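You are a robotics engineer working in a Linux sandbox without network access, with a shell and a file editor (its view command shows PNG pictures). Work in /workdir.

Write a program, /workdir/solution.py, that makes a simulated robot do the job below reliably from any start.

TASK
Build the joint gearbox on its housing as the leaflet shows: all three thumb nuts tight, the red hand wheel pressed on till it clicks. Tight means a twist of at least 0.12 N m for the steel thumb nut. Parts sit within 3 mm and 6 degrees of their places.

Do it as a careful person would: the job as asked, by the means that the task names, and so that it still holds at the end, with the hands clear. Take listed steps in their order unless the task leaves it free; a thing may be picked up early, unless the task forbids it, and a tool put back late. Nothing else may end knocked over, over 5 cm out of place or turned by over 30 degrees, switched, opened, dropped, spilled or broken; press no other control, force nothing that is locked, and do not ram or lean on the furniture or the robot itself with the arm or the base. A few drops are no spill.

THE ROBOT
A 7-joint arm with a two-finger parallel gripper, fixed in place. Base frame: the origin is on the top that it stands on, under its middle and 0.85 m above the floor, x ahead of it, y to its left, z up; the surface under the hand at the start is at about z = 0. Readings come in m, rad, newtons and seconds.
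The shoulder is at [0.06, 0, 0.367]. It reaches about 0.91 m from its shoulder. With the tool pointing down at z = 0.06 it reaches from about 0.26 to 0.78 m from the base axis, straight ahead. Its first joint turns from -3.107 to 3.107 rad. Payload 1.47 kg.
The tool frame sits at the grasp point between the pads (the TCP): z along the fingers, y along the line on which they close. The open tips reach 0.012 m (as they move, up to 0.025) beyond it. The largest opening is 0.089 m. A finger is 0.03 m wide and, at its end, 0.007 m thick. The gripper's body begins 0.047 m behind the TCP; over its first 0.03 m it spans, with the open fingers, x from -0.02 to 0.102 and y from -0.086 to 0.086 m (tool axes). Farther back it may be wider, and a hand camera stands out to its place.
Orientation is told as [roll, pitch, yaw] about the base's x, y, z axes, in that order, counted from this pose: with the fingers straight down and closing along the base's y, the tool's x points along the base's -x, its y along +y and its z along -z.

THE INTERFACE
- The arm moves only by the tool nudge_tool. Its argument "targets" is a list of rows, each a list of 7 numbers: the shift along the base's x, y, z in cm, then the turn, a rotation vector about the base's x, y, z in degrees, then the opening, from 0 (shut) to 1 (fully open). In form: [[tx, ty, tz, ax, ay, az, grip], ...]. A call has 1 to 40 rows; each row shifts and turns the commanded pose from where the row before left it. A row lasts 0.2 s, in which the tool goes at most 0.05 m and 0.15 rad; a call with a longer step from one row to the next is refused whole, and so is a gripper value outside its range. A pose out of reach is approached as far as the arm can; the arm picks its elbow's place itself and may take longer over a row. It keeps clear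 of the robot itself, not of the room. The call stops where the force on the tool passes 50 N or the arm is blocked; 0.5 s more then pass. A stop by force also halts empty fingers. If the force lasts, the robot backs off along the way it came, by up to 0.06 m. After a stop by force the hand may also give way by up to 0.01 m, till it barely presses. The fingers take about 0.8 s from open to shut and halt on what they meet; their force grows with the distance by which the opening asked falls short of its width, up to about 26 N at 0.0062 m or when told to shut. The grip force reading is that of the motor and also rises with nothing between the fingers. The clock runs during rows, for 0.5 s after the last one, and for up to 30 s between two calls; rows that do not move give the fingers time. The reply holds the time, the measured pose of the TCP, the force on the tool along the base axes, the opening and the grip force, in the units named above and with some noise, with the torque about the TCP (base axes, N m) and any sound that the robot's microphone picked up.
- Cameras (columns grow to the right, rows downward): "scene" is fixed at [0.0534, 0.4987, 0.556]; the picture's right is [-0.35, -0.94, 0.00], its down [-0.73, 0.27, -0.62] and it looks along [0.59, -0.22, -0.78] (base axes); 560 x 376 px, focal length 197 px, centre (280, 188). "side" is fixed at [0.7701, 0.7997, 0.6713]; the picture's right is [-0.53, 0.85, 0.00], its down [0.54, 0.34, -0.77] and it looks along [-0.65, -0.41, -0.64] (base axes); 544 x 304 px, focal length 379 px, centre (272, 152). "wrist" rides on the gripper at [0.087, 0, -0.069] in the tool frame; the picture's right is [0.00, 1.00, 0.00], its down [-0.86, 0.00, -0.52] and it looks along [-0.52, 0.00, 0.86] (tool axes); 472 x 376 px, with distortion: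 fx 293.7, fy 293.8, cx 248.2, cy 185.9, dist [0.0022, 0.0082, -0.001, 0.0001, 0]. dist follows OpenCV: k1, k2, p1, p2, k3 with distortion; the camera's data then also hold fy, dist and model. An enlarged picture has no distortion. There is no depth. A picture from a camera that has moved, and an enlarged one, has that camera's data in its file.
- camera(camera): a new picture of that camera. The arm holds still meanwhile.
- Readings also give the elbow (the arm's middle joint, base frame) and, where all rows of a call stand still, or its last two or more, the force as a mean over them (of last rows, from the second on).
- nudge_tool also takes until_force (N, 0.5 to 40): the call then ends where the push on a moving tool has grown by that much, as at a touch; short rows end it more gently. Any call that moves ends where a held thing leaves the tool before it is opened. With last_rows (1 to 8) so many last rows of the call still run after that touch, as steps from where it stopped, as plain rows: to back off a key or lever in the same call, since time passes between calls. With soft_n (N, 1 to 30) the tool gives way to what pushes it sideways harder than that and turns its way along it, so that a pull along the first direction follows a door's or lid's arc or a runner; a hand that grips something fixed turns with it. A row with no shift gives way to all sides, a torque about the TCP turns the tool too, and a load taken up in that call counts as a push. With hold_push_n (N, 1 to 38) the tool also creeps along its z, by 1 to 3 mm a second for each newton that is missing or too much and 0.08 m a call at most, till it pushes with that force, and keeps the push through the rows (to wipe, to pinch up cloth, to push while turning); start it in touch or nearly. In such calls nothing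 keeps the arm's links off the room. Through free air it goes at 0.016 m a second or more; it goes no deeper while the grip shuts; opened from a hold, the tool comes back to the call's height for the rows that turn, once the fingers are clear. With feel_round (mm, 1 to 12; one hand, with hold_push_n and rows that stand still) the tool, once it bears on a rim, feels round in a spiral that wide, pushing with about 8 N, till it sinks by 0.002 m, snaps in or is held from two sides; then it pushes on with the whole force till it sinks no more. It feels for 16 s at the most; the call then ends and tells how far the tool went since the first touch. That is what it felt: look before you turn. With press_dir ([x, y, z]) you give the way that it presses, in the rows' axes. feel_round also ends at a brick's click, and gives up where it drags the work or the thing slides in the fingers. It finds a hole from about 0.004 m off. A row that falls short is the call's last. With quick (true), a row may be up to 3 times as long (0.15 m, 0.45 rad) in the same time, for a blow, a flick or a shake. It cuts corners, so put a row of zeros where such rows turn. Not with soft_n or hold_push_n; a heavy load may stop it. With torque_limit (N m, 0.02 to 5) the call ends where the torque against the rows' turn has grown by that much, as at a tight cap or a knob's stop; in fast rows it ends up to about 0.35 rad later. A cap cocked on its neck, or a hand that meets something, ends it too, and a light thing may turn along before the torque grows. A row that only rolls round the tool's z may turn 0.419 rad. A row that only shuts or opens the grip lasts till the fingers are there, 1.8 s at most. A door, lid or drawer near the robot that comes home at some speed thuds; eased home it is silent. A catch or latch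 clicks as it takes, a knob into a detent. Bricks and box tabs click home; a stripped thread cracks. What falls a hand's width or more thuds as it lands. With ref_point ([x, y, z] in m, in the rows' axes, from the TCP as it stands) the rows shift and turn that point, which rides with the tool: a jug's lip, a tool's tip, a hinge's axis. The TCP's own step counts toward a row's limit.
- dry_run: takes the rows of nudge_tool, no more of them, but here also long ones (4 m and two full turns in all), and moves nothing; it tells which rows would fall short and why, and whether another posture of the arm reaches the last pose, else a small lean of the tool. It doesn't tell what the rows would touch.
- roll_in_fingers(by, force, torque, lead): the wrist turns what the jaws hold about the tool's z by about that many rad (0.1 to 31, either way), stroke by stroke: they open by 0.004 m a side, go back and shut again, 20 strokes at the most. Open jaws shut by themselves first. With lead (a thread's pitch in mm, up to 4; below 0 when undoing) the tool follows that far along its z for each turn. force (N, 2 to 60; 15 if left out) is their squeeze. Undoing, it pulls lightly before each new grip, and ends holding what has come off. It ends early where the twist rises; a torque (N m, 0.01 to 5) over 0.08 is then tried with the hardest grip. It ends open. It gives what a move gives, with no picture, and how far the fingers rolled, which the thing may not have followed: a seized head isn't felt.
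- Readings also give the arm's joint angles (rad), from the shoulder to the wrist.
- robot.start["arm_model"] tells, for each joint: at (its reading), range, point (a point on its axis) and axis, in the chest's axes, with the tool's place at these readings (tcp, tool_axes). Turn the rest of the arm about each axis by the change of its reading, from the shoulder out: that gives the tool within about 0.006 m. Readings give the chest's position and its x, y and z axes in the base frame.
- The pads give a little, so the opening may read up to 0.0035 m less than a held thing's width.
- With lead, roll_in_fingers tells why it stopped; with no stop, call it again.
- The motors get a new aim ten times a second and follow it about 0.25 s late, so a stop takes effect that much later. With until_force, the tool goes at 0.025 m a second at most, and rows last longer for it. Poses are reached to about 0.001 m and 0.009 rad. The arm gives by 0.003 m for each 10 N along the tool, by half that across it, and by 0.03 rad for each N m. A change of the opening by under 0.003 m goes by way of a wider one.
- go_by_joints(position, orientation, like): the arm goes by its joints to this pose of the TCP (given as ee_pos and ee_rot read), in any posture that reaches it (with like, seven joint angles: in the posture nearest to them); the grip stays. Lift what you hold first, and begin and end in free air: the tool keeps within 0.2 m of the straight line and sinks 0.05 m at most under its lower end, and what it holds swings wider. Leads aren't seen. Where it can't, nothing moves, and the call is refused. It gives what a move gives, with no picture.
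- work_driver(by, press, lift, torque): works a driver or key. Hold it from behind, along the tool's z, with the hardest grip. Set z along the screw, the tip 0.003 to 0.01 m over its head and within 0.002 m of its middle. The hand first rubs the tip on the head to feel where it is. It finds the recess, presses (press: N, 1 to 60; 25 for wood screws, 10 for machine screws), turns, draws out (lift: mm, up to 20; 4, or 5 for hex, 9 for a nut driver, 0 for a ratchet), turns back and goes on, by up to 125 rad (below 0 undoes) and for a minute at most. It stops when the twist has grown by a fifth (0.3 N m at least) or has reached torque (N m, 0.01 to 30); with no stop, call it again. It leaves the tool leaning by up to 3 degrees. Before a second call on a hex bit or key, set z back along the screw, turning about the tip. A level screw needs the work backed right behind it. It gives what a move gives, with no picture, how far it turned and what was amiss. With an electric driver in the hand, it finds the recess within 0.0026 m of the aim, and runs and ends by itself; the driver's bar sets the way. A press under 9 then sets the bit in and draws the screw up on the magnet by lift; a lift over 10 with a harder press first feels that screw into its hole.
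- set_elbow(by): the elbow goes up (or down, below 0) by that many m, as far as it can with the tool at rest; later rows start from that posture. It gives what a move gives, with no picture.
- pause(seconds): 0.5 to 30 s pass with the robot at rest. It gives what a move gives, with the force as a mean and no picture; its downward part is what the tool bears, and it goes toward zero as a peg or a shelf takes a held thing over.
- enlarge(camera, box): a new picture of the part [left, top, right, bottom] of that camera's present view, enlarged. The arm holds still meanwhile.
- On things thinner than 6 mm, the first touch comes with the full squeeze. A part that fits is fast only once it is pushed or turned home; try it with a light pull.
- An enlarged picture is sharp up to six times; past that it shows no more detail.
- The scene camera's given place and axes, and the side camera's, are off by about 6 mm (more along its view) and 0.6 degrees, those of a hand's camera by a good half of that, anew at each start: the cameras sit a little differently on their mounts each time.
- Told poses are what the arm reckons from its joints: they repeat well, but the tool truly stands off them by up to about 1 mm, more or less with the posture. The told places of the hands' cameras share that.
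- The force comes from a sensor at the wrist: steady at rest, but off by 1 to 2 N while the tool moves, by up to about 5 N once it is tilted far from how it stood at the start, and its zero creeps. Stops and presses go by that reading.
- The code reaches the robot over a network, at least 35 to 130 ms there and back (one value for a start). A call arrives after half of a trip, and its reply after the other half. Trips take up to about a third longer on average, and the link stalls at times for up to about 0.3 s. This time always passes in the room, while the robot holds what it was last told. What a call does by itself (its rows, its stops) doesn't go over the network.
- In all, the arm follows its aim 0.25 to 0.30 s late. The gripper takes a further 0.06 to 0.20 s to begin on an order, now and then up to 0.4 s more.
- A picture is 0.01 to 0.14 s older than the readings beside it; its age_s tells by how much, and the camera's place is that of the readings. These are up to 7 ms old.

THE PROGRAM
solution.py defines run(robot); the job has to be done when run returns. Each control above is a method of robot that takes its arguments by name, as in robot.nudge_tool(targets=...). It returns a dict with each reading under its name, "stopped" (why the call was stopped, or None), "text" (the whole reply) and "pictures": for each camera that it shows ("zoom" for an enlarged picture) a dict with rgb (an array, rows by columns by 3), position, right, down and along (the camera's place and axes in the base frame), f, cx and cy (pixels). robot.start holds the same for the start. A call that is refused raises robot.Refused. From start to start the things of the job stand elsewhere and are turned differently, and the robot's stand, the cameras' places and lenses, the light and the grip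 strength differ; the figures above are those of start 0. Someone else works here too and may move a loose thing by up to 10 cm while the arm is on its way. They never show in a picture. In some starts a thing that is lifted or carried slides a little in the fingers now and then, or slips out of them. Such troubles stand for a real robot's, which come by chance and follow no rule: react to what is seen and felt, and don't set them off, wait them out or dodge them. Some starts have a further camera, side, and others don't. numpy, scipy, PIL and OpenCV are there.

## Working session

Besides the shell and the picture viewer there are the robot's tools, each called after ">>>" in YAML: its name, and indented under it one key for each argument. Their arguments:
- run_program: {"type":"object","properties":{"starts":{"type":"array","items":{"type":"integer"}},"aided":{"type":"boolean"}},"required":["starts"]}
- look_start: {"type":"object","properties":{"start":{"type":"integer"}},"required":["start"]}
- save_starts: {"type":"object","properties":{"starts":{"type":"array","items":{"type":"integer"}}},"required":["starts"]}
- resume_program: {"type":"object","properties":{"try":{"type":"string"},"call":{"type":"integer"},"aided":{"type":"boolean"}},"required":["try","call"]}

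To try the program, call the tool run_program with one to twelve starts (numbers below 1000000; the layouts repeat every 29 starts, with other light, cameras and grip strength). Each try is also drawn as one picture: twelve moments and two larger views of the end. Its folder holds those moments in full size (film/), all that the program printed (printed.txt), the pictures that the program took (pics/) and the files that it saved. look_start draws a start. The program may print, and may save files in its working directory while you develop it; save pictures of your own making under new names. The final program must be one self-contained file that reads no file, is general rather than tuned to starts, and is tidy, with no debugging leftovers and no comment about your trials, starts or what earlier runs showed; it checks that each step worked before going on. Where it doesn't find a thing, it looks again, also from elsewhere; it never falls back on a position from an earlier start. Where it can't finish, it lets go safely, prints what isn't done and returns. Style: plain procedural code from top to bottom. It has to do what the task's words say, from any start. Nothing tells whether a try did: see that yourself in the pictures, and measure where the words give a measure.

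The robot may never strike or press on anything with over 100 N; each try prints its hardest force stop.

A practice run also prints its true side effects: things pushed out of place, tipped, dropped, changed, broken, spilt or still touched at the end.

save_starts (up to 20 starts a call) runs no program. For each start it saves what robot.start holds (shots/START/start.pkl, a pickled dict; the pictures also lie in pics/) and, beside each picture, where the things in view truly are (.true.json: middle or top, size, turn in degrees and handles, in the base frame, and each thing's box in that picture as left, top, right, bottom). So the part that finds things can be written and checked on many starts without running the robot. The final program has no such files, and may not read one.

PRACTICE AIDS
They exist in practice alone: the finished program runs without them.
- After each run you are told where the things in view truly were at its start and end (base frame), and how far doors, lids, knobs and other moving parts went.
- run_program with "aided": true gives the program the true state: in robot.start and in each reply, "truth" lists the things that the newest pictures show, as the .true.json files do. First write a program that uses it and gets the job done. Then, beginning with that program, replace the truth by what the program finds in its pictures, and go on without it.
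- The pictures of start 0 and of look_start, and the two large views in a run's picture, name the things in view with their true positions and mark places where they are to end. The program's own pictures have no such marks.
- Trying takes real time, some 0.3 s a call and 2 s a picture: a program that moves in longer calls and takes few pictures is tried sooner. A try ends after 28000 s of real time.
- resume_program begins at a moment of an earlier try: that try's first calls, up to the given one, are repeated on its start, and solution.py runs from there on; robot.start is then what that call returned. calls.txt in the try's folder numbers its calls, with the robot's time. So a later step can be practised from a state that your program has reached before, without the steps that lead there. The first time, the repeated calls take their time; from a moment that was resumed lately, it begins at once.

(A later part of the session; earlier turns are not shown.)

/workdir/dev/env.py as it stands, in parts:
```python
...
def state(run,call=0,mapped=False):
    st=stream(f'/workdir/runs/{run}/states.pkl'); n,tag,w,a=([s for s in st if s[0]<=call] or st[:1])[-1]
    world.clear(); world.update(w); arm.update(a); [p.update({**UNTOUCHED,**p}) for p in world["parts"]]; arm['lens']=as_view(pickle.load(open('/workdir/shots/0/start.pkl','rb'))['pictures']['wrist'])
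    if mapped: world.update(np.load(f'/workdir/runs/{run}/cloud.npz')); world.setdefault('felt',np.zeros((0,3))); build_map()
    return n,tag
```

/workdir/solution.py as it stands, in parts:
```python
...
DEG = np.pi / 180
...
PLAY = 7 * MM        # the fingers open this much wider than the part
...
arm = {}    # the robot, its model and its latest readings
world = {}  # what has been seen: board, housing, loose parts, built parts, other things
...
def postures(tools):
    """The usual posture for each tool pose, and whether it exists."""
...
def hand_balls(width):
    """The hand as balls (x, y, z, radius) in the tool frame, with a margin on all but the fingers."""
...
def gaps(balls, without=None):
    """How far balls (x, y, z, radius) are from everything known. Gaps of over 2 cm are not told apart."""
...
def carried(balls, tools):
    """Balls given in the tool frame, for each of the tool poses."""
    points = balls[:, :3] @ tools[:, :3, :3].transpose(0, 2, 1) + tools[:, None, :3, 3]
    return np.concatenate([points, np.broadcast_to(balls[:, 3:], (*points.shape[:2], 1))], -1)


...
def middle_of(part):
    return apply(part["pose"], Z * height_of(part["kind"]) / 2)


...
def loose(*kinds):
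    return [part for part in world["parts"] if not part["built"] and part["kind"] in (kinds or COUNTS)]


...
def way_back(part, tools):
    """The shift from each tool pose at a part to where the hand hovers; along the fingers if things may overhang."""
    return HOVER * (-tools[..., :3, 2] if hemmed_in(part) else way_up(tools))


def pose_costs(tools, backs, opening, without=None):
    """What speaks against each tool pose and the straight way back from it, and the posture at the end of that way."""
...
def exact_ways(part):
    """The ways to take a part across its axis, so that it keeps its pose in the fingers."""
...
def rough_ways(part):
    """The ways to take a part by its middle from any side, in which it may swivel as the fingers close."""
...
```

>>> run_program:
  starts: [146,175,184,197,181,192,174,182,190,176,201,196]
  aided: true

```text
start 146: the program ran to its end; ended at 940 s after 713 calls; force stops 0; side effects: none; picture: runs/018_start146/film.png
truly, at the start (base frame, m): red cam shaft middle [0.092, 0.584, 0.027], turned -40.0 degrees; ball bearing middle [0.377, 0.25, 0.024], turned -99.0 degrees; brass roller middle [0.144, 0.437, 0.028], turned 159.0 degrees; brass roller middle [0.312, 0.48, 0.028], turned 117.0 degrees; brass roller middle [0.37, 0.52, 0.028], turned 176.0 degrees; brass roller middle [0.41, 0.305, 0.01], turned 85.0 degrees; brass roller middle [0.13, 0.514, 0.007], turned 90.0 degrees; brass roller middle [0.398, 0.373, 0.01], turned -175.0 degrees; brass roller middle [0.155, 0.316, 0.028], turned 117.0 degrees; brass roller middle [0.303, 0.601, 0.028], turned -164.0 degrees; brass roller middle [0.403, 0.422, 0.01], turned -24.0 degrees; blue lobed disc middle [0.077, 0.314, 0.01],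 turned 166.0 degrees; cover ring middle [0.32, 0.075, 0.03], turned -90.0 degrees; yellow output flange middle [0.195, 0.055, 0.037], turned -90.0 degrees; steel thumb nut middle [0.184, 0.639, 0.01], turned -19.0 degrees; steel thumb nut middle [0.359, 0.462, 0.025], turned -74.0 degrees
truly, at the end (base frame, m): red cam shaft middle [0.269, 0.31, 0.065], turned 0.0 degrees; ball bearing middle [0.268, 0.31, 0.044], turned -85.0 degrees; brass roller middle [0.274, 0.259, 0.048], turned 129.0 degrees; brass roller middle [0.305, 0.277, 0.048], turned 91.0 degrees; brass roller middle [0.317, 0.31, 0.048], turned 146.0 degrees; brass roller middle [0.216, 0.292, 0.048], turned 84.0 degrees; brass roller middle [0.305, 0.344, 0.048], turned 53.0 degrees; brass roller middle [0.216, 0.329, 0.048], turned -11.0 degrees; brass roller middle [0.239, 0.265, 0.048], turned 111.0 degrees; brass roller middle [0.274, 0.362, 0.048], turned -178.0 degrees; blue lobed disc middle [0.268, 0.31, 0.048], turned 90.0 degrees; cover ring middle [0.265, 0.311, 0.062], turned -50.0 degrees; yellow output flange middle [0.266, 0.31, 0.059], turned -90.0 degrees; steel thumb nut middle [0.317, 0.31, 0.073], turned 175.0 degrees; steel thumb nut middle [0.239, 0.355, 0.073], turned -64.0 degrees; steel thumb nut middle [0.239, 0.265, 0.073], turned -96.0 degrees
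The gearbox is built.

start 175: the program ran to its end; ended at 917 s after 671 calls; force stops 0; side effects: none; picture: runs/018_start175/film.png
truly, at the start (base frame, m): red cam shaft middle [0.092, 0.584, 0.027], turned -40.0 degrees; ball bearing middle [0.377, 0.25, 0.024], turned -99.0 degrees; brass roller middle [0.144, 0.437, 0.028], turned 159.0 degrees; brass roller middle [0.312, 0.48, 0.028], turned 117.0 degrees; brass roller middle [0.37, 0.52, 0.028], turned 176.0 degrees; brass roller middle [0.41, 0.305, 0.01], turned 85.0 degrees; brass roller middle [0.13, 0.514, 0.007], turned 90.0 degrees; brass roller middle [0.398, 0.373, 0.01], turned -175.0 degrees; brass roller middle [0.155, 0.316, 0.028], turned 117.0 degrees; brass roller middle [0.303, 0.601, 0.028], turned -164.0 degrees; brass roller middle [0.403, 0.422, 0.01], turned -24.0 degrees; blue lobed disc middle [0.077, 0.314, 0.01], turned 166.0 degrees; cover ring middle [0.32, 0.075, 0.03], turned -90.0 degrees; yellow output flange middle [0.195, 0.055, 0.037], turned -90.0 degrees; steel thumb nut middle [0.184, 0.639, 0.01], turned -19.0 degrees; steel thumb nut middle [0.359, 0.462, 0.025], turned -74.0 degrees
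truly, at the end (base frame, m): red cam shaft middle [0.268, 0.31, 0.065], turned 0.0 degrees; ball bearing middle [0.268, 0.31, 0.044], turned -70.0 degrees; brass roller middle [0.274, 0.259, 0.048], turned 124.0 degrees; brass roller middle [0.305, 0.276, 0.048], turned 114.0 degrees; brass roller middle [0.318, 0.31, 0.048], turned 156.0 degrees; brass roller middle [0.217, 0.292, 0.048], turned 75.0 degrees; brass roller middle [0.305, 0.343, 0.048], turned 58.0 degrees; brass roller middle [0.239, 0.265, 0.048], turned 114.0 degrees; brass roller middle [0.274, 0.361, 0.048], turned -176.0 degrees; brass roller middle [0.24, 0.355, 0.048], turned 96.0 degrees; blue lobed disc middle [0.268, 0.31, 0.048], turned 90.0 degrees; cover ring middle [0.265, 0.31, 0.062], turned -50.0 degrees; yellow output flange middle [0.265, 0.31, 0.059], turned -90.0 degrees; steel thumb nut middle [0.317, 0.31, 0.073], turned 165.0 degrees; steel thumb nut middle [0.239, 0.355, 0.073], turned -75.0 degrees; steel thumb nut middle [0.239, 0.265, 0.073], turned -117.0 degrees
The gearbox is built.

start 184: the program ran to its end; ended at 980 s after 728 calls; force stops 0; side effects: none; picture: runs/018_start184/film.png
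truly, at the start (base frame, m): red cam shaft middle [0.151, 0.482, 0.045], turned 34.0 degrees; ball bearing middle [0.167, 0.424, 0.024], turned -80.0 degrees; brass roller middle [0.382, 0.435, 0.028], turned -91.0 degrees; brass roller middle [0.389, 0.468, 0.028], turned 151.0 degrees; brass roller middle [0.178, 0.652, 0.01], turned -177.0 degrees; brass roller middle [0.409, 0.383, 0.01], turned 148.0 degrees; brass roller middle [0.29, 0.211, 0.028], turned 44.0 degrees; brass roller middle [0.41, 0.517, 0.01], turned 3.0 degrees; brass roller middle [0.169, 0.275, 0.028], turned 95.0 degrees; brass roller middle [0.097, 0.546, 0.01], turned -36.0 degrees; brass roller middle [0.095, 0.471, 0.01], turned -95.0 degrees; blue lobed disc middle [0.197, 0.165, 0.028], turned -70.0 degrees; cover ring middle [0.32, 0.075, 0.03], turned -90.0 degrees; yellow output flange middle [0.122, 0.336, 0.027], turned 155.0 degrees; steel thumb nut middle [0.128, 0.656, 0.007], turned 152.0 degrees; steel thumb nut middle [0.264, 0.458, 0.025], turned 9.0 degrees
truly, at the end (base frame, m): red cam shaft middle [0.269, 0.31, 0.065], turned 2.0 degrees; ball bearing middle [0.268, 0.31, 0.044], turned -96.0 degrees; brass roller middle [0.216, 0.327, 0.048], turned -74.0 degrees; brass roller middle [0.305, 0.276, 0.048], turned 119.0 degrees; brass roller middle [0.305, 0.343, 0.048], turned -174.0 degrees; brass roller middle [0.274, 0.258, 0.048], turned 137.0 degrees; brass roller middle [0.239, 0.265, 0.048], turned 73.0 degrees; brass roller middle [0.317, 0.31, 0.048], turned -7.0 degrees; brass roller middle [0.216, 0.291, 0.048], turned 111.0 degrees; brass roller middle [0.274, 0.361, 0.048], turned -86.0 degrees; brass roller middle [0.239, 0.355, 0.048], turned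 -118.0 degrees; blue lobed disc middle [0.268, 0.309, 0.048], turned -90.0 degrees; cover ring middle [0.266, 0.309, 0.062], turned -10.0 degrees; yellow output flange middle [0.266, 0.309, 0.059], turned 91.0 degrees; steel thumb nut middle [0.317, 0.309, 0.073], turned 78.0 degrees; steel thumb nut middle [0.239, 0.264, 0.073], turned -6.0 degrees
The gearbox is built.

start 197: the program ran to its end; ended at 965 s after 779 calls; force stops 0; side effects: none; picture: runs/018_start197/film.png
truly, at the start (base frame, m): red cam shaft middle [0.105, 0.566, 0.009], turned 94.0 degrees; ball bearing middle [0.384, 0.256, 0.024], turned -140.0 degrees; brass roller middle [0.082, 0.329, 0.01], turned -38.0 degrees; brass roller middle [0.098, 0.293, 0.01], turned 96.0 degrees; brass roller middle [0.411, 0.435, 0.01], turned 119.0 degrees; brass roller middle [0.373, 0.381, 0.028], turned -163.0 degrees; brass roller middle [0.35, 0.636, 0.01], turned 130.0 degrees; brass roller middle [0.137, 0.647, 0.01], turned -102.0 degrees; brass roller middle [0.146, 0.586, 0.028], turned -94.0 degrees; brass roller middle [0.122, 0.457, 0.007], turned -91.0 degrees; brass roller middle [0.143, 0.416, 0.028], turned -163.0 degrees; blue lobed disc middle [0.197, 0.165, 0.028], turned -70.0 degrees; cover ring middle [0.32, 0.075, 0.03], turned -90.0 degrees; yellow output flange middle [0.195, 0.055, 0.037], turned -90.0 degrees; steel thumb nut middle [0.245, 0.492, 0.025], turned 17.0 degrees; steel thumb nut middle [0.406, 0.587, 0.01], turned -52.0 degrees
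truly, at the end (base frame, m): red cam shaft middle [0.268, 0.31, 0.065], turned 3.0 degrees; ball bearing middle [0.268, 0.31, 0.044], turned -113.0 degrees; brass roller middle [0.217, 0.327, 0.048], turned -62.0 degrees; brass roller middle [0.274, 0.258, 0.048], turned 58.0 degrees; brass roller middle [0.305, 0.276, 0.048], turned 97.0 degrees; brass roller middle [0.239, 0.265, 0.048], turned -161.0 degrees; brass roller middle [0.274, 0.361, 0.048], turned 147.0 degrees; brass roller middle [0.305, 0.343, 0.048], turned -137.0 degrees; brass roller middle [0.317, 0.31, 0.048], turned -118.0 degrees; brass roller middle [0.24, 0.355, 0.048], turned -46.0 degrees; brass roller middle [0.217, 0.292, 0.048], turned 166.0 degrees; blue lobed disc middle [0.268, 0.31, 0.048], turned -90.0 degrees; cover ring middle [0.266, 0.31, 0.062], turned -50.0 degrees; yellow output flange middle [0.265, 0.31, 0.059], turned -90.0 degrees; steel thumb nut middle [0.239, 0.265, 0.073], turned 2.0 degrees; steel thumb nut middle [0.317, 0.31, 0.073], turned 144.0 degrees
The gearbox is built.

start 181: the program ran to its end; ended at 1021 s after 779 calls; force stops 0; side effects: none; picture: runs/018_start181/film.png
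truly, at the start (base frame, m): red cam shaft middle [0.106, 0.455, 0.008], turned 94.0 degrees; ball bearing middle [0.299, 0.019, 0.006], turned -31.0 degrees; brass roller middle [0.412, 0.577, 0.01], turned 152.0 degrees; brass roller middle [0.345, 0.536, 0.028], turned -153.0 degrees; brass roller middle [0.379, 0.656, 0.028], turned -43.0 degrees; brass roller middle [0.185, 0.496, 0.028], turned 85.0 degrees; brass roller middle [0.383, 0.509, 0.028], turned 135.0 degrees; brass roller middle [0.408, 0.267, 0.01], turned 67.0 degrees; brass roller middle [0.251, 0.592, 0.028], turned -132.0 degrees; brass roller middle [0.377, 0.389, 0.028], turned -157.0 degrees; brass roller middle [0.118, 0.64, 0.01], turned -174.0 degrees; blue lobed disc middle [0.197, 0.215, 0.028], turned -70.0 degrees; cover ring middle [0.32, 0.125, 0.03], turned -90.0 degrees; yellow output flange middle [0.109, 0.355, 0.019], turned -33.0 degrees; steel thumb nut middle [0.42, 0.633, 0.007], turned -117.0 degrees; steel thumb nut middle [0.295, 0.68, 0.011], turned 154.0 degrees
truly, at the end (base frame, m): red cam shaft middle [0.268, 0.36, 0.065], turned 0.0 degrees; ball bearing middle [0.268, 0.36, 0.044], turned 13.0 degrees; brass roller middle [0.239, 0.405, 0.048], turned 138.0 degrees; brass roller middle [0.216, 0.378, 0.048], turned -139.0 degrees; brass roller middle [0.305, 0.393, 0.048], turned -38.0 degrees; brass roller middle [0.274, 0.309, 0.048], turned 71.0 degrees; brass roller middle [0.305, 0.326, 0.048], turned 151.0 degrees; brass roller middle [0.317, 0.36, 0.048], turned -154.0 degrees; brass roller middle [0.239, 0.315, 0.048], turned -136.0 degrees; brass roller middle [0.274, 0.411, 0.048], turned 153.0 degrees; blue lobed disc middle [0.268, 0.36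, 0.048], turned -90.0 degrees; cover ring middle [0.266, 0.36, 0.062], turned -50.0 degrees; yellow output flange middle [0.266, 0.36, 0.059], turned -89.0 degrees; steel thumb nut middle [0.317, 0.36, 0.073], turned -147.0 degrees; steel thumb nut middle [0.239, 0.405, 0.073], turned -71.0 degrees; steel thumb nut middle [0.239, 0.315, 0.073], turned 174.0 degrees
The gearbox is built.

start 192: the program ran to its end; ended at 1042 s after 772 calls; force stops 0; side effects: none; picture: runs/018_start192/film.png
truly, at the start (base frame, m): red cam shaft middle [0.379, 0.288, 0.045], turned -36.0 degrees; ball bearing middle [0.152, 0.397, 0.024], turned -113.0 degrees; brass roller middle [0.143, 0.471, 0.028], turned 173.0 degrees; brass roller middle [0.224, 0.634, 0.007], turned -9.0 degrees; brass roller middle [0.117, 0.544, 0.01], turned 25.0 degrees; brass roller middle [0.148, 0.514, 0.028], turned -95.0 degrees; brass roller middle [0.32, 0.212, 0.028], turned -109.0 degrees; brass roller middle [0.1, 0.491, 0.01], turned -5.0 degrees; brass roller middle [0.227, 0.573, 0.028], turned -94.0 degrees; brass roller middle [0.403, 0.337, 0.01], turned 169.0 degrees; brass roller middle [0.4, 0.445, 0.007], turned 90.0 degrees; blue lobed disc middle [0.197, 0.165, 0.028], turned -70.0 degrees; cover ring middle [0.32, 0.075, 0.03], turned -90.0 degrees; yellow output flange middle [0.195, 0.055, 0.037], turned -90.0 degrees; steel thumb nut middle [0.401, 0.574, 0.01], turned -129.0 degrees; steel thumb nut middle [0.303, 0.594, 0.025], turned 72.0 degrees
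truly, at the end (base frame, m): red cam shaft middle [0.269, 0.31, 0.065], turned -1.0 degrees; ball bearing middle [0.268, 0.31, 0.044], turned -127.0 degrees; brass roller middle [0.274, 0.259, 0.048], turned 158.0 degrees; brass roller middle [0.305, 0.343, 0.048], turned 134.0 degrees; brass roller middle [0.317, 0.31, 0.048], turned -6.0 degrees; brass roller middle [0.216, 0.327, 0.048], turned -116.0 degrees; brass roller middle [0.239, 0.265, 0.048], turned -91.0 degrees; brass roller middle [0.305, 0.276, 0.048], turned -40.0 degrees; brass roller middle [0.239, 0.355, 0.048], turned -104.0 degrees; brass roller middle [0.216, 0.292, 0.048], turned 162.0 degrees; brass roller middle [0.274, 0.361, 0.048], turned -154.0 degrees; blue lobed disc middle [0.268, 0.31, 0.048], turned -90.0 degrees; cover ring middle [0.266, 0.31, 0.062], turned -10.0 degrees; yellow output flange middle [0.266, 0.31, 0.059], turned -90.0 degrees; steel thumb nut middle [0.317, 0.31, 0.073], turned 87.0 degrees; steel thumb nut middle [0.239, 0.355, 0.073], turned 71.0 degrees
The gearbox is built.

start 174: the program ran to its end; ended at 1053 s after 804 calls; force stops 0; side effects: none; picture: runs/018_start174/film.png
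truly, at the start (base frame, m): red cam shaft middle [0.388, 0.296, 0.045], turned -44.0 degrees; ball bearing middle [0.283, 0.294, 0.024], turned 93.0 degrees; brass roller middle [0.121, 0.697, 0.01], turned -115.0 degrees; brass roller middle [0.345, 0.567, 0.028], turned -163.0 degrees; brass roller middle [0.087, 0.552, 0.01], turned -173.0 degrees; brass roller middle [0.237, 0.543, 0.028], turned 63.0 degrees; brass roller middle [0.115, 0.652, 0.01], turned 97.0 degrees; brass roller middle [0.169, 0.355, 0.028], turned -169.0 degrees; brass roller middle [0.16, 0.713, 0.028], turned 23.0 degrees; brass roller middle [0.378, 0.492, 0.028], turned -43.0 degrees; blue lobed disc middle [0.197, 0.265, 0.028], turned -70.0 degrees; cover ring middle [0.32, 0.175, 0.03], turned -90.0 degrees; yellow output flange middle [0.195, 0.155, 0.037], turned -90.0 degrees; steel thumb nut middle [0.318, 0.737, 0.01], turned 0.0 degrees; steel thumb nut middle [0.21, 0.656, 0.025], turned -165.0 degrees; steel thumb nut middle [0.337, 0.679, 0.025], turned -58.0 degrees
truly, at the end (base frame, m): red cam shaft middle [0.269, 0.408, 0.065], turned -1.0 degrees; ball bearing middle [0.268, 0.407, 0.044], turned 108.0 degrees; brass roller middle [0.274, 0.458, 0.048], turned -115.0 degrees; brass roller middle [0.305, 0.374, 0.048], turned 175.0 degrees; brass roller middle [0.317, 0.407, 0.048], turned 165.0 degrees; brass roller middle [0.217, 0.425, 0.048], turned 79.0 degrees; brass roller middle [0.239, 0.452, 0.048], turned 71.0 degrees; brass roller middle [0.216, 0.39, 0.048], turned -155.0 degrees; brass roller middle [0.305, 0.441, 0.048], turned 27.0 degrees; brass roller middle [0.274, 0.356, 0.048], turned -26.0 degrees; blue lobed disc middle [0.268, 0.407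, 0.048], turned 0.0 degrees; cover ring middle [0.266, 0.407, 0.062], turned -10.0 degrees; yellow output flange middle [0.265, 0.408, 0.059], turned -91.0 degrees; steel thumb nut middle [0.239, 0.453, 0.073], turned 178.0 degrees; steel thumb nut middle [0.239, 0.362, 0.073], turned -180.0 degrees; steel thumb nut middle [0.317, 0.407, 0.073], turned -73.0 degrees
The gearbox is built.

start 182: the program ran to its end; ended at 1800 s after 1655 calls; force stops 0; side effects: none; picture: runs/018_start182/film.png
truly, at the start (base frame, m): red cam shaft middle [0.078, 0.675, 0.027], turned 134.0 degrees; ball bearing middle [0.407, 0.434, 0.016], turned 93.0 degrees; brass roller middle [0.365, 0.705, 0.028], turned 147.0 degrees; brass roller middle [0.082, 0.575, 0.01], turned -30.0 degrees; brass roller middle [0.167, 0.756, 0.01], turned 117.0 degrees; brass roller middle [0.406, 0.609, 0.007], turned -72.0 degrees; brass roller middle [0.128, 0.555, 0.01], turned 132.0 degrees; brass roller middle [0.387, 0.348, 0.028], turned -152.0 degrees; brass roller middle [0.126, 0.478, 0.007], turned 89.0 degrees; brass roller middle [0.419, 0.691, 0.01], turned -90.0 degrees; brass roller middle [0.105, 0.475, 0.01], turned -36.0 degrees; blue lobed disc middle [0.076, 0.318, 0.01], turned 130.0 degrees; cover ring middle [0.32, 0.175, 0.03], turned -90.0 degrees; yellow output flange middle [0.195, 0.155, 0.037], turned -90.0 degrees; steel thumb nut middle [0.381, 0.524, 0.025], turned -16.0 degrees; steel thumb nut middle [0.248, 0.734, 0.007], turned 50.0 degrees
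truly, at the end (base frame, m): red cam shaft middle [0.268, 0.41, 0.065], turned 1.0 degrees; ball bearing middle [0.268, 0.41, 0.044], turned 106.0 degrees; brass roller middle [0.318, 0.41, 0.048], turned -123.0 degrees; brass roller middle [0.305, 0.376, 0.048], turned -53.0 degrees; brass roller middle [0.206, 0.829, 0.01], turned 118.0 degrees; brass roller middle [0.305, 0.443, 0.048], turned 127.0 degrees; brass roller middle [0.216, 0.392, 0.048], turned 148.0 degrees; brass roller middle [0.239, 0.365, 0.048], turned -138.0 degrees; brass roller middle [0.217, 0.428, 0.048], turned -46.0 degrees; brass roller middle [0.239, 0.455, 0.048], turned -179.0 degrees; brass roller middle [0.274, 0.359, 0.048], turned -60.0 degrees; blue lobed disc middle [0.268, 0.41, 0.048], turned 180.0 degrees; cover ring middle [0.32, 0.175, 0.03], turned -90.0 degrees; yellow output flange middle [0.076, 0.44, 0.019], turned -45.0 degrees; steel thumb nut middle [0.381, 0.524, 0.025], turned -16.0 degrees; steel thumb nut middle [0.166, 0.539, 0.025], turned 99.0 degrees
Not done: roller, ring, nut, nut, nut, flange, wheel

start 190: the program ran to its end; ended at 930 s after 705 calls; force stops 0; side effects: none; picture: runs/018_start190/film.png
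truly, at the start (base frame, m): red cam shaft middle [0.33, 0.104, 0.045], turned 15.0 degrees; ball bearing middle [0.184, 0.067, 0.006], turned -7.0 degrees; brass roller middle [0.583, 0.359, 0.01], turned -1.0 degrees; brass roller middle [0.614, 0.195, 0.028], turned -169.0 degrees; brass roller middle [0.588, 0.163, 0.028], turned 70.0 degrees; brass roller middle [0.558, 0.138, 0.028], turned -166.0 degrees; brass roller middle [0.266, 0.14, 0.01], turned -15.0 degrees; brass roller middle [0.432, 0.255, 0.007], turned -135.0 degrees; brass roller middle [0.646, 0.221, 0.028], turned -171.0 degrees; brass roller middle [0.508, 0.067, 0.028], turned 94.0 degrees; brass roller middle [0.343, -0.097, 0.028], turned 56.0 degrees; blue lobed disc middle [0.256, -0.023, 0.028], turned -115.0 degrees; cover ring middle [0.279, -0.173, 0.03], turned -135.0 degrees; yellow output flange middle [0.177, -0.099, 0.037], turned -135.0 degrees; steel thumb nut middle [0.635, 0.34, 0.007], turned -158.0 degrees; steel thumb nut middle [0.592, 0.115, 0.025], turned -138.0 degrees
truly, at the end (base frame, m): red cam shaft middle [0.409, 0.029, 0.065], turned -44.0 degrees; ball bearing middle [0.409, 0.03, 0.044], turned 54.0 degrees; brass roller middle [0.459, 0.027, 0.048], turned -1.0 degrees; brass roller middle [0.42, 0.082, 0.048], turned 178.0 degrees; brass roller middle [0.411, -0.02, 0.048], turned 54.0 degrees; brass roller middle [0.385, 0.078, 0.048], turned -165.0 degrees; brass roller middle [0.377, -0.011, 0.048], turned -30.0 degrees; brass roller middle [0.45, 0.061, 0.048], turned -63.0 degrees; brass roller middle [0.443, -0.005, 0.048], turned 174.0 degrees; brass roller middle [0.356, 0.018, 0.048], turned 70.0 degrees; brass roller middle [0.359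, 0.054, 0.048], turned 79.0 degrees; blue lobed disc middle [0.409, 0.03, 0.048], turned -136.0 degrees; cover ring middle [0.406, 0.032, 0.062], turned -95.0 degrees; yellow output flange middle [0.407, 0.031, 0.059], turned -47.0 degrees; steel thumb nut middle [0.443, -0.005, 0.073], turned 75.0 degrees; steel thumb nut middle [0.357, 0.018, 0.073], turned -7.0 degrees
The gearbox is built.

start 176: the program ran to its end; ended at 957 s after 733 calls; force stops 0; side effects: none; picture: runs/018_start176/film.png
truly, at the start (base frame, m): red cam shaft middle [0.231, 0.563, 0.045], turned -149.0 degrees; ball bearing middle [0.38, 0.517, 0.024], turned 153.0 degrees; brass roller middle [0.119, 0.674, 0.01], turned -153.0 degrees; brass roller middle [0.097, 0.59, 0.01], turned -172.0 degrees; brass roller middle [0.103, 0.38, 0.01], turned 99.0 degrees; brass roller middle [0.129, 0.597, 0.01], turned -25.0 degrees; brass roller middle [0.163, 0.769, 0.01], turned -18.0 degrees; brass roller middle [0.131, 0.452, 0.01], turned -23.0 degrees; brass roller middle [0.078, 0.56, 0.01], turned -128.0 degrees; brass roller middle [0.328, 0.731, 0.01], turned -69.0 degrees; brass roller middle [0.275, 0.522, 0.028], turned -103.0 degrees; blue lobed disc middle [0.197, 0.265, 0.028], turned -70.0 degrees; cover ring middle [0.32, 0.175, 0.03], turned -90.0 degrees; yellow output flange middle [0.195, 0.155, 0.037], turned -90.0 degrees; steel thumb nut middle [0.311, 0.673, 0.025], turned 158.0 degrees; steel thumb nut middle [0.363, 0.731, 0.007], turned 25.0 degrees
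truly, at the end (base frame, m): red cam shaft middle [0.269, 0.41, 0.065], turned 0.0 degrees; ball bearing middle [0.269, 0.41, 0.044], turned 153.0 degrees; brass roller middle [0.24, 0.455, 0.048], turned -158.0 degrees; brass roller middle [0.318, 0.41, 0.048], turned 169.0 degrees; brass roller middle [0.275, 0.359, 0.048], turned 81.0 degrees; brass roller middle [0.275, 0.462, 0.048], turned -141.0 degrees; brass roller middle [0.217, 0.428, 0.048], turned -141.0 degrees; brass roller middle [0.306, 0.443, 0.048], turned 74.0 degrees; brass roller middle [0.24, 0.365, 0.048], turned -96.0 degrees; blue lobed disc middle [0.269, 0.41, 0.048], turned 0.0 degrees; cover ring middle [0.266, 0.41, 0.062], turned -10.0 degrees; yellow output flange middle [0.266, 0.41, 0.059], turned -91.0 degrees; steel thumb nut middle [0.318, 0.41, 0.073], turned 143.0 degrees; steel thumb nut middle [0.24, 0.455, 0.073], turned 122.0 degrees; steel thumb nut middle [0.24, 0.365, 0.073], turned -159.0 degrees; red hand wheel middle [0.266, 0.41, 0.088], turned -28.0 degrees
The gearbox is built.

start 201: the program ran to its end; ended at 895 s after 700 calls; force stops 0; side effects: none; picture: runs/018_start201/film.png
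truly, at the start (base frame, m): red cam shaft middle [0.082, 0.397, 0.027], turned 106.0 degrees; ball bearing middle [0.368, 0.252, 0.024], turned 158.0 degrees; brass roller middle [0.358, 0.696, 0.01], turned 157.0 degrees; brass roller middle [0.358, 0.592, 0.028], turned -70.0 degrees; brass roller middle [0.409, 0.49, 0.01], turned -60.0 degrees; brass roller middle [0.099, 0.592, 0.01], turned 157.0 degrees; brass roller middle [0.156, 0.465, 0.028], turned 53.0 degrees; brass roller middle [0.114, 0.671, 0.01], turned -172.0 degrees; brass roller middle [0.282, 0.519, 0.028], turned 82.0 degrees; brass roller middle [0.17, 0.553, 0.028], turned 108.0 degrees; brass roller middle [0.299, 0.24, 0.028], turned 157.0 degrees; blue lobed disc middle [0.105, 0.283, 0.02], turned 10.0 degrees; cover ring middle [0.32, 0.125, 0.03], turned -90.0 degrees; yellow output flange middle [0.195, 0.105, 0.037], turned -90.0 degrees; steel thumb nut middle [0.434, 0.663, 0.007], turned -25.0 degrees; steel thumb nut middle [0.114, 0.552, 0.007], turned 92.0 degrees
truly, at the end (base frame, m): red cam shaft middle [0.268, 0.36, 0.065], turned 1.0 degrees; ball bearing middle [0.268, 0.36, 0.044], turned -179.0 degrees; brass roller middle [0.274, 0.411, 0.048], turned -37.0 degrees; brass roller middle [0.317, 0.36, 0.048], turned -93.0 degrees; brass roller middle [0.304, 0.327, 0.048], turned -68.0 degrees; brass roller middle [0.239, 0.405, 0.048], turned 136.0 degrees; brass roller middle [0.274, 0.309, 0.048], turned 9.0 degrees; brass roller middle [0.305, 0.393, 0.048], turned 156.0 degrees; brass roller middle [0.216, 0.342, 0.048], turned 76.0 degrees; brass roller middle [0.216, 0.378, 0.048], turned 83.0 degrees; brass roller middle [0.239, 0.315, 0.048], turned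 176.0 degrees; blue lobed disc middle [0.268, 0.36, 0.048], turned 0.0 degrees; cover ring middle [0.264, 0.36, 0.062], turned -50.0 degrees; yellow output flange middle [0.265, 0.361, 0.059], turned -91.0 degrees; steel thumb nut middle [0.239, 0.405, 0.073], turned 92.0 degrees; steel thumb nut middle [0.317, 0.36, 0.073], turned 63.0 degrees
The gearbox is built.

start 196: the program ran to its end; ended at 981 s after 708 calls; force stops 0; side effects: none; picture: runs/018_start196/film.png
truly, at the start (base frame, m): red cam shaft middle [0.377, 0.351, 0.045], turned -140.0 degrees; ball bearing middle [0.131, 0.424, 0.016], turned -73.0 degrees; brass roller middle [0.125, 0.35, 0.01], turned 86.0 degrees; brass roller middle [0.247, 0.66, 0.028], turned -97.0 degrees; brass roller middle [0.169, 0.34, 0.028], turned 58.0 degrees; brass roller middle [0.412, 0.368, 0.01], turned -6.0 degrees; brass roller middle [0.175, 0.683, 0.01], turned -35.0 degrees; brass roller middle [0.179, 0.556, 0.028], turned -74.0 degrees; brass roller middle [0.124, 0.465, 0.01], turned 162.0 degrees; brass roller middle [0.123, 0.631, 0.01], turned 101.0 degrees; brass roller middle [0.363, 0.692, 0.007], turned 21.0 degrees; blue lobed disc middle [0.197, 0.215, 0.028], turned -70.0 degrees; cover ring middle [0.32, 0.125, 0.03], turned -90.0 degrees; yellow output flange middle [0.195, 0.105, 0.037], turned -90.0 degrees; steel thumb nut middle [0.261, 0.514, 0.025], turned 23.0 degrees; steel thumb nut middle [0.391, 0.694, 0.007], turned -170.0 degrees
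truly, at the end (base frame, m): red cam shaft middle [0.268, 0.36, 0.065], turned -1.0 degrees; ball bearing middle [0.268, 0.36, 0.044], turned -110.0 degrees; brass roller middle [0.239, 0.315, 0.048], turned 65.0 degrees; brass roller middle [0.317, 0.36, 0.048], turned -117.0 degrees; brass roller middle [0.216, 0.343, 0.048], turned 73.0 degrees; brass roller middle [0.274, 0.309, 0.048], turned 10.0 degrees; brass roller middle [0.304, 0.394, 0.048], turned -47.0 degrees; brass roller middle [0.216, 0.378, 0.048], turned -91.0 degrees; brass roller middle [0.305, 0.327, 0.048], turned 132.0 degrees; brass roller middle [0.239, 0.405, 0.048], turned 102.0 degrees; brass roller middle [0.274, 0.411, 0.048], turned -7.0 degrees; blue lobed disc middle [0.268, 0.361, 0.048], turned -90.0 degrees; cover ring middle [0.265, 0.36, 0.062], turned -50.0 degrees; yellow output flange middle [0.265, 0.36, 0.059], turned -91.0 degrees; steel thumb nut middle [0.239, 0.315, 0.073], turned 7.0 degrees; steel thumb nut middle [0.239, 0.406, 0.073], turned -154.0 degrees
The gearbox is built.
```

```bash
cd /workdir; grep -E "\|[0-9]+ +[A-Z]{2}|grip|close" runs/018_start182/log.txt | grep -v HEARD | awk -F'|' '$1>=430' | sed -E 's/\.[0-9]+( |\])/\1/g; s/ +/ /g; s/array//g' | cut -c1-150 | head -90
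```

```text
442|1339 LOOKED for roller [0 0 0. ] 0 4 [('r', 0.9, ([346., 600., 25.]), 89)]
442|1341 ROLLER [ 80 190 25] tilt 90 STAGE 20 lean 90 slant 0 cost 9.6
446|1351 close roller 0 0 [-0 0 0] [-0 -0 0]
449|1360 grip 14 of 14 [ 0 -0 0 ] [ 0 -0 -0]
457|1387 ROLLER [-103 130 28. ] tilt 0 lean 0 slant 0 cost 0.7
463|1398 close roller 0 0 [-1 0 -0. ] [0. 0. 0.]
466|1407 grip 13 of 14 [-0 -0 0] [-0 0 -0]
477|1454 ROLLER [-97 346 10. ] tilt 0 lean 22 slant 22 cost 1.6
481|1467 close roller 0 0 [ 3 0 -0. ] [-0. 0. -0.]
509|1516 LOOKED for roller [0 0 0. ] 0 4 [('r', 0.86, ([207., 828., 10.]), 0)]
509|1531 NUT [-16 324 7. ] tilt 0 STAGE 22 lean 23 slant 22 cost 8.2
515|1560 close nut 0 0 [-0 0 -0. ] [ 0. -0. 0.]
518|1566 grip 20 of 21 [0 0. 0] [-0 0 -0]
526|1615 NO PLAN roller [([0.21, 0.83, 0])]
546|1685 LOOKED for roller [0 0 0. ] 0 4 [('r', 0.77, ([207., 830., 10.]), 0)]
546|1712 NO PLAN roller [([0.21, 0.83, 0])]
566|1779 LOOKED for roller [0 0 0. ] 0 4 [('r', 0.64, ([207., 830., 10.]), 0)]
566|1806 NO PLAN roller [([0.21, 0.83, 0])]
586|1876 LOOKED for roller [0 0 0. ] 0 4 [('r', 0.5, ([207., 829., 10.]), 0)]
586|1902 NO PLAN roller [([0.21, 0.83, 0])]
606|1970 LOOKED for roller [0 0 0. ] 0 4 [('r', 0.41, ([207., 830., 10.]), 0)]
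606|1997 NO PLAN roller [([0.21, 0.83, 0])]
626|2058 LOOKED for roller [0 0 0. ] 0 4 []
654|2110 LOOKED for roller [ 0 0 -0. ] 0 4 []
686|2176 LOOKED for roller [ 0 0 -0. ] 0 4 []
720|2229 LOOKED for roller [ 0 0 -0. ] 0 4 [('r', 0.46, ([172., 161., 51.]), 81)]
720|2236 ROLLER [ -94 -248 51] tilt 81 STAGE 90 lean 112 slant 31 cost 8.0
725|2265 close roller 0 0 [-3 -0 0] [-0 -0 -3]
754|2316 LOOKED for roller [0 0 0. ] 0 4 [('r', 0.49, ([216., 168., 34.]), 85)]
754|2325 FLANGE [ -70 -254 37. ] tilt 0 STAGE 0 lean 22 slant 22 cost 4.5
758|2350 close flange 0 0 [-0 0 -0. ] [0. 0. 0]
761|2363 grip 27 of 28 [ 0 -0 0] [ 0 0 -0]
768|2395 ROLLER [ -49 -241 33] tilt 86 STAGE 90 lean 105 slant 19 cost 6.2
772|2404 close roller 0 0 [-0 -0. -0. ] [-0. -0. -1]
800|2452 LOOKED for roller [0 0 0. ] 0 4 []
834|2516 LOOKED for roller [ 0 0 -0. ] 0 4 []
868|2573 LOOKED for roller [ 0 0 -0. ] 0 4 [('r', 0.46, ([199., 252., 25.]), 86)]
868|2581 FLANGE [ -70 -179 37. ] tilt 0 STAGE 0 lean 8 slant 8 cost 8.1
872|2606 close flange 0 0 [ 0 -0 -0. ] [ 0. -0. 0]
875|2615 grip 28 of 28 [ 0 -0 0 ] [-0 -0 -0]
882|2648 ROLLER [ -66 -157 25 ] tilt 87 lean 68 slant 19 cost 4.4
886|2662 close roller 0 0 [-0 0 -0] [-0 0 0]
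914|2714 LOOKED for roller [0 0 0. ] 0 4 [('r', 0.42, ([ 95., 362., 11.]), 61)]
914|2722 FLANGE [-189 -40. 19. ] tilt 0 STAGE 0 lean 0 slant 0 cost 12.0
918|2751 close flange 0 0 [ 0 -0 -0. ] [-0. 0. -0]
921|2759 grip 26 of 28 [ 0 -0 1 ] [ 0 0 -0]
922|2762 SLIPPED [ 76 368 53 ]
952|2800 GONE ['roller'] [('roller', 0.28)]
952|2816 LOOKED for flange [0 0 0. ] 0 4 [('f', 0.9, ([ 69., 371., 19.]), 0), ('r', 0.42, ([ 96., 368., 50.]), 85)]
952|2818 ROLLER [-169 -41 49] tilt 86 lean 52 slant 33 cost 2.4
956|2838 close roller 0 0 [-1 1 -0] [ 0 0 -5]
984|2885 LOOKED for roller [0 0 0. ] 0 4 []
1018|2939 LOOKED for roller [ 0 0 -0. ] 0 4 []
1053|3001 LOOKED for roller [ 0 0 -0. ] 0 4 []
1087|3053 LOOKED for roller [ 0 0 -0. ] 0 4 []
1117|3077 LOOKED for roller [ 0 0 -0. ] 0 4 []
1147|3111 LOOKED for roller [ 0 0 -0. ] 0 4 [('r', 0.56, ([467., 595., 12.]), 36)]
1147|3133 NO PLAN roller [([0.47, 0.59, 0])]
1167|3167 LOOKED for roller [0 0 0. ] 0 4 []
1201|3198 LOOKED for roller [ 0 0 -0. ] 0 4 []
1235|3240 LOOKED for roller [ 0 0 -0. ] 0 4 []
1269|3276 LOOKED for roller [ 0 0 -0. ] 0 4 []
1299|3304 LOOKED for roller [ 0 0 -0. ] 0 4 []
1329|3341 LOOKED for roller [ 0 0 -0. ] 0 4 [('r', 0.53, ([471., 566., 11.]), 56)]
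1329|3360 NO PLAN roller [([0.47, 0.57, 0])]
1349|3406 LOOKED for roller [0 0 0. ] 0 4 [('r', 0.43, ([468., 595., 12.]), 33)]
1349|3430 NO PLAN roller [([0.47, 0 , 0])]
1369|3472 LOOKED for roller [0 0 0. ] 0 4 [('r', 0.48, ([467., 595., 11.]), 63)]
1369|3492 NO PLAN roller [([0.47, 0 , 0])]
1389|3530 LOOKED for roller [0 0 0. ] 0 4 []
1423|3566 LOOKED for roller [ 0 0 -0. ] 0 4 []
1458|3639 LOOKED for roller [ 0 0 -0. ] 0 4 []
1492|3717 LOOKED for roller [ 0 0 -0. ] 0 4 []
1522|3762 LOOKED for roller [ 0 0 -0. ] 0 4 []
1552|3830 LOOKED for roller [ 0 0 -0. ] 0 4 [('r', 0.48, ([466., 593., 10.]), 70)]
1552|3849 NO PLAN roller [([0.47, 0.59, 0])]
1572|3905 LOOKED for roller [0 0 0. ] 0 4 []
1606|3960 LOOKED for roller [ 0 0 -0. ] 0 4 []
1640|4021 LOOKED for roller [ 0 0 -0. ] 0 4 [('r', 0.45, ([ 89., 370., 11.]), 62)]
1640|4026 FLANGE [-197 -38 19. ] tilt 0 STAGE 0 lean 0 slant 0 cost 11.8
1644|4058 close flange 0 0 [-0 -0 -0. ] [ 0. 0. -1]
1647|4063 grip 27 of 28 [ 0 -0 1] [0 0 0]
```

View /workdir/runs/018_start182/film.png

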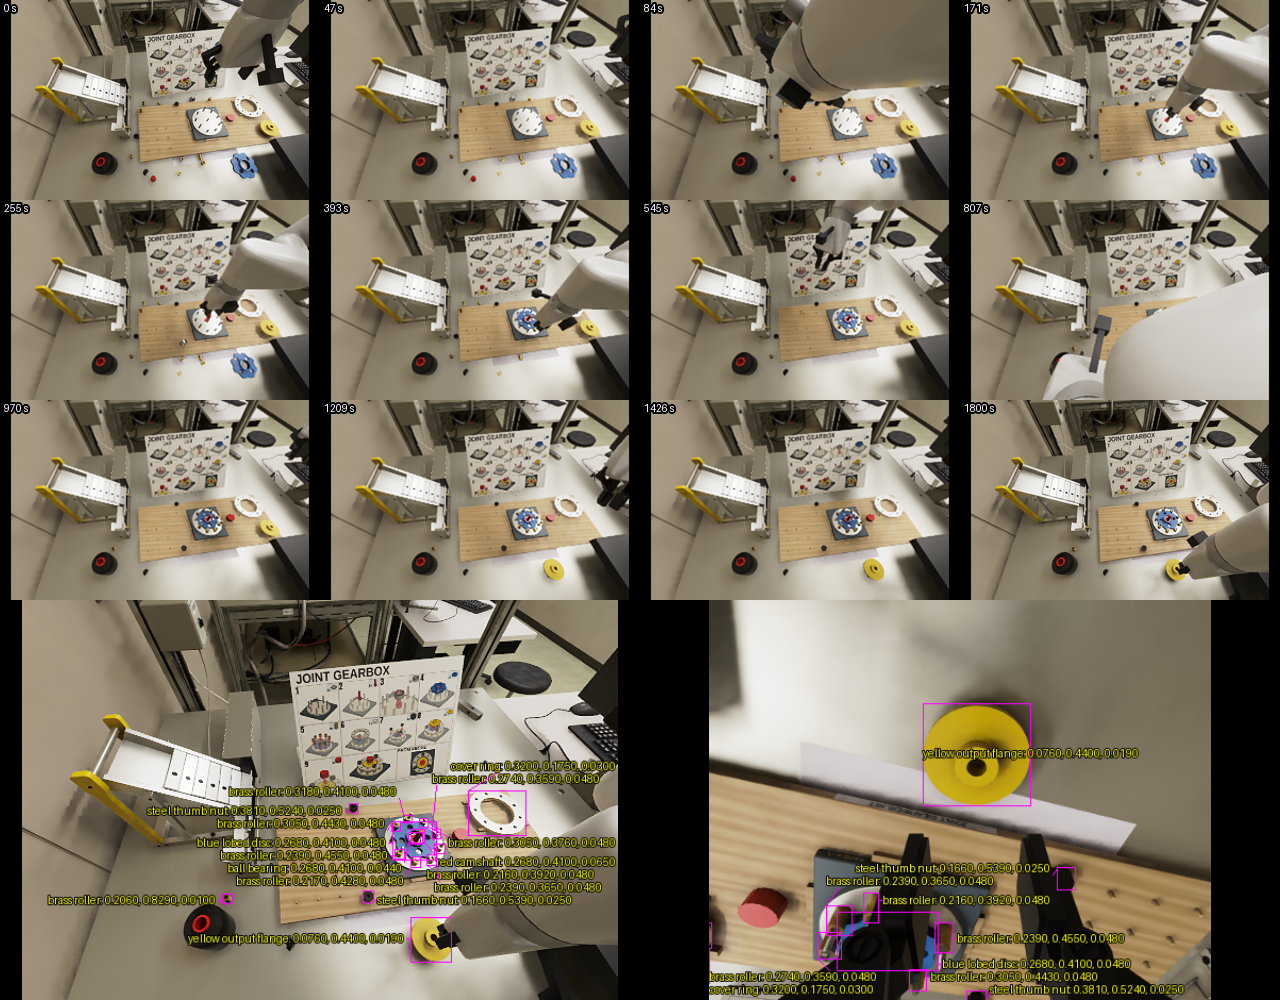

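```bash
cd /workdir && sed -n '/^def forward/,/^def as_view/p' solution.py | grep -v "# DEV"; cat > /tmp/t4.py <<'E'
exec(open('/workdir/dev/t_gap.py').read().split('for run in')[0])
S.log=lambda *a:0
n,kind=state('018_start182',526,True); B=world['board']
p=loose('roller')[0]; print(middle_of(p), np.linalg.norm(middle_of(p)-arm['shoulder']))
for name,ways in (('exact',exact_ways(p)),('rough',rough_ways(p))):
    ways=ways[np.argsort(ways['cost'])][::3]
    j,good=postures(ways['tool'])
    w=ways[good]; print(name,len(ways),good.sum())
    if len(w):
        sl=np.arccos(-w['tool'][:,2,2])/DEG; print(' slants',np.unique(sl.round()),'elbow',j[good][:,3].min(),j[good][:,3].max())
        g=np.array([gaps(carried(hand_balls(x['width']+PLAY/2),x['tool'][None]),p).min() for x in w[:1500]])
        print(' gaps',np.sort(g)[::-1][:10]*1e3)
        for k in np.argsort(-g)[:6]: print('  ',w['tool'][k][:3,2].round(2),w['tool'][k][:3,0].round(2),'%.1f cost %.1f'%(g[k]*1e3,w['cost'][k]),j[good][k].round(2), pose_costs(w['tool'][k:k+1],way_back(p,w['tool'][k:k+1]),w['width'][k]+PLAY/2)[0])
E
python3 /tmp/t4.py
```

```text
def forward(joints):
    """Tool poses, joint points and joint axes for an array of postures."""
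    model = arm["model"]
    joints = np.atleast_2d(joints)
    axes_now = np.tile(np.eye(3), (len(joints), 1, 1))
    origin = np.tile(arm["chest"], (len(joints), 1))
    points, axes = [], []
    for k in range(7):
        point, axis = np.array(model["point"][k]), unit(np.array(model["axis"][k]))
        points.append(axes_now @ point + origin)
        axes.append(axes_now @ axis)
        cross = np.cross(np.eye(3), axis)
        change = (joints[:, k] - model["at"][k])[:, None, None]
        axes_now = axes_now @ (np.eye(3) + np.sin(change) * cross + (1 - np.cos(change)) * (cross @ cross))
        origin = points[-1] - axes_now @ point
    tool = np.tile(np.eye(4), (len(joints), 1, 1))
    tool[:, :3, :3] = axes_now @ np.array(model["tool_axes"]).T
    tool[:, :3, 3] = axes_now @ np.array(model["tcp"]) + origin
    return tool, np.stack(points, 1), np.stack(axes, 1)


def solve_joints(tools, seeds, rounds=16):
    """Postures near the seeds that reach the tool poses with the elbow kept upright, and which of them do."""
    joints = np.array(seeds, float)
    low, high = np.array(arm["model"]["range"]).T + [[0.12], [-0.12]]
    low[3], low[6], high[6] = 0.65, -np.inf, np.inf
    free = [0, 1, 3, 4, 5, 6]
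    for _ in range(rounds):
        now, points, axes = forward(joints)
        error = np.hstack([tools[:, :3, 3] - now[:, :3, 3],
                           0.3 * rotvec_of(tools[:, :3, :3] @ now[:, :3, :3].transpose(0, 2, 1))])
        if np.abs(error).max() < 0.02 * MM:
            break
        rates = np.concatenate([np.cross(axes, now[:, None, :3, 3] - points), 0.3 * axes], 2)[:, free]
        step = np.linalg.solve(rates @ rates.transpose(0, 2, 1) + 1e-4 * np.eye(6), rates @ error[..., None])[..., 0]
        joints[:, free] += step / np.maximum(1, np.abs(step).max(1, keepdims=True) / 0.4)
        joints = np.clip(joints, low, high)
    return joints, np.linalg.norm(error, axis=1) < 0.5 * MM


def postures(tools):
    """The usual posture for each tool pose, and whether it exists."""
    tools = np.asarray(tools)
    wrist = tools[:, :3, 3] - 0.25 * tools[:, :3, 2] - arm["chest"]
    seeds = np.tile([0, 0.4, 0, 1.9, 0, 0.85, 0.0], (len(tools), 1))
    seeds[:, 0] = np.arctan2(wrist[:, 1], wrist[:, 0])
    rest = forward(seeds)[0][:, :3, :3].transpose(0, 2, 1) @ tools[:, :3, :3]
    seeds[:, 6] = np.arctan2(rest[:, 1, 0] - rest[:, 0, 1], rest[:, 0, 0] + rest[:, 1, 1])
    joints, reached = solve_joints(tools, seeds)
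    joints[:, 6] = (joints[:, 6] + np.pi) % (2 * np.pi) - np.pi
    return joints, reached & (joints[:, 3] < 2.98) & (np.abs(joints[:, 6]) < arm["model"]["range"][6][1] - 0.15)


# ---------------------------------------------------------------- pictures

def as_view(picture, correction=np.eye(4)):
[0.207 0.828 0.01 ] 0.9138048106380021
exact 28792 515
 slants [38. 45. 53. 60. 68.] elbow 0.65 0.834238559492146
 gaps [-2.901 -3.075 -3.319 -3.61  -4.128 -4.496 -5.846 -6.575 -6.93  -7.046]
   [ 0.22  0.84 -0.5 ] [0.13 0.48 0.87] -2.9 cost 2.1 [ 1.49  1.67  0.    0.71  0.5  -0.32 -0.39] [inf]
   [ 0.22  0.84 -0.5 ] [0.13 0.48 0.87] -3.1 cost 2.0 [ 1.49  1.67  0.    0.72  0.49 -0.32 -0.38] [inf]
   [ 0.22  0.84 -0.5 ] [0.13 0.48 0.87] -3.3 cost 1.0 [ 1.49  1.69  0.    0.68  0.54 -0.31 -0.43] [inf]
   [ 0.22  0.84 -0.5 ] [0.13 0.48 0.87] -3.6 cost 2.2 [ 1.49  1.67  0.    0.7   0.52 -0.31 -0.41] [inf]
   [ 0.22  0.84 -0.5 ] [0.13 0.48 0.87] -4.1 cost 1.1 [ 1.49  1.69  0.    0.66  0.57 -0.3  -0.46] [inf]
   [ 0.22  0.84 -0.5 ] [0.13 0.48 0.87] -4.5 cost 1.2 [ 1.49  1.69  0.    0.66  0.59 -0.29 -0.48] [inf]
rough 17832 176
 slants [38. 45. 52. 53. 60. 68.] elbow 0.65 0.793558259887859
 gaps [-5.651 -6.886 -6.906 -6.908 -7.068 -7.42  -7.636 -7.882 -7.946 -7.985]
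   [ 0.18  0.68 -0.71] [0.18 0.68 0.71] -5.7 cost 2.4 [ 1.36  1.54  0.    0.76 -0.56  0.07  0.59] [inf]
   [ 0.16  0.59 -0.79] [0.2  0.77 0.61] -6.9 cost 1.3 [ 1.4   1.55  0.    0.68 -0.2   0.26  0.26] [inf]
   [ 0.18  0.68 -0.71] [0.18 0.68 0.71] -6.9 cost 1.3 [ 1.36  1.55  0.    0.74 -0.52  0.08  0.56] [inf]
   [ 0.16  0.59 -0.79] [0.2  0.77 0.61] -6.9 cost 2.4 [ 1.39  1.53  0.    0.72 -0.21  0.25  0.27] [inf]
   [ 0.18  0.68 -0.71] [0.18 0.68 0.71] -7.1 cost 2.3 [ 1.36  1.54  0.    0.75 -0.52  0.08  0.56] [inf]
   [ 0.18  0.68 -0.71] [0.18 0.68 0.71] -7.4 cost 1.3 [ 1.36  1.55  0.    0.74 -0.54  0.07  0.57] [inf]
```

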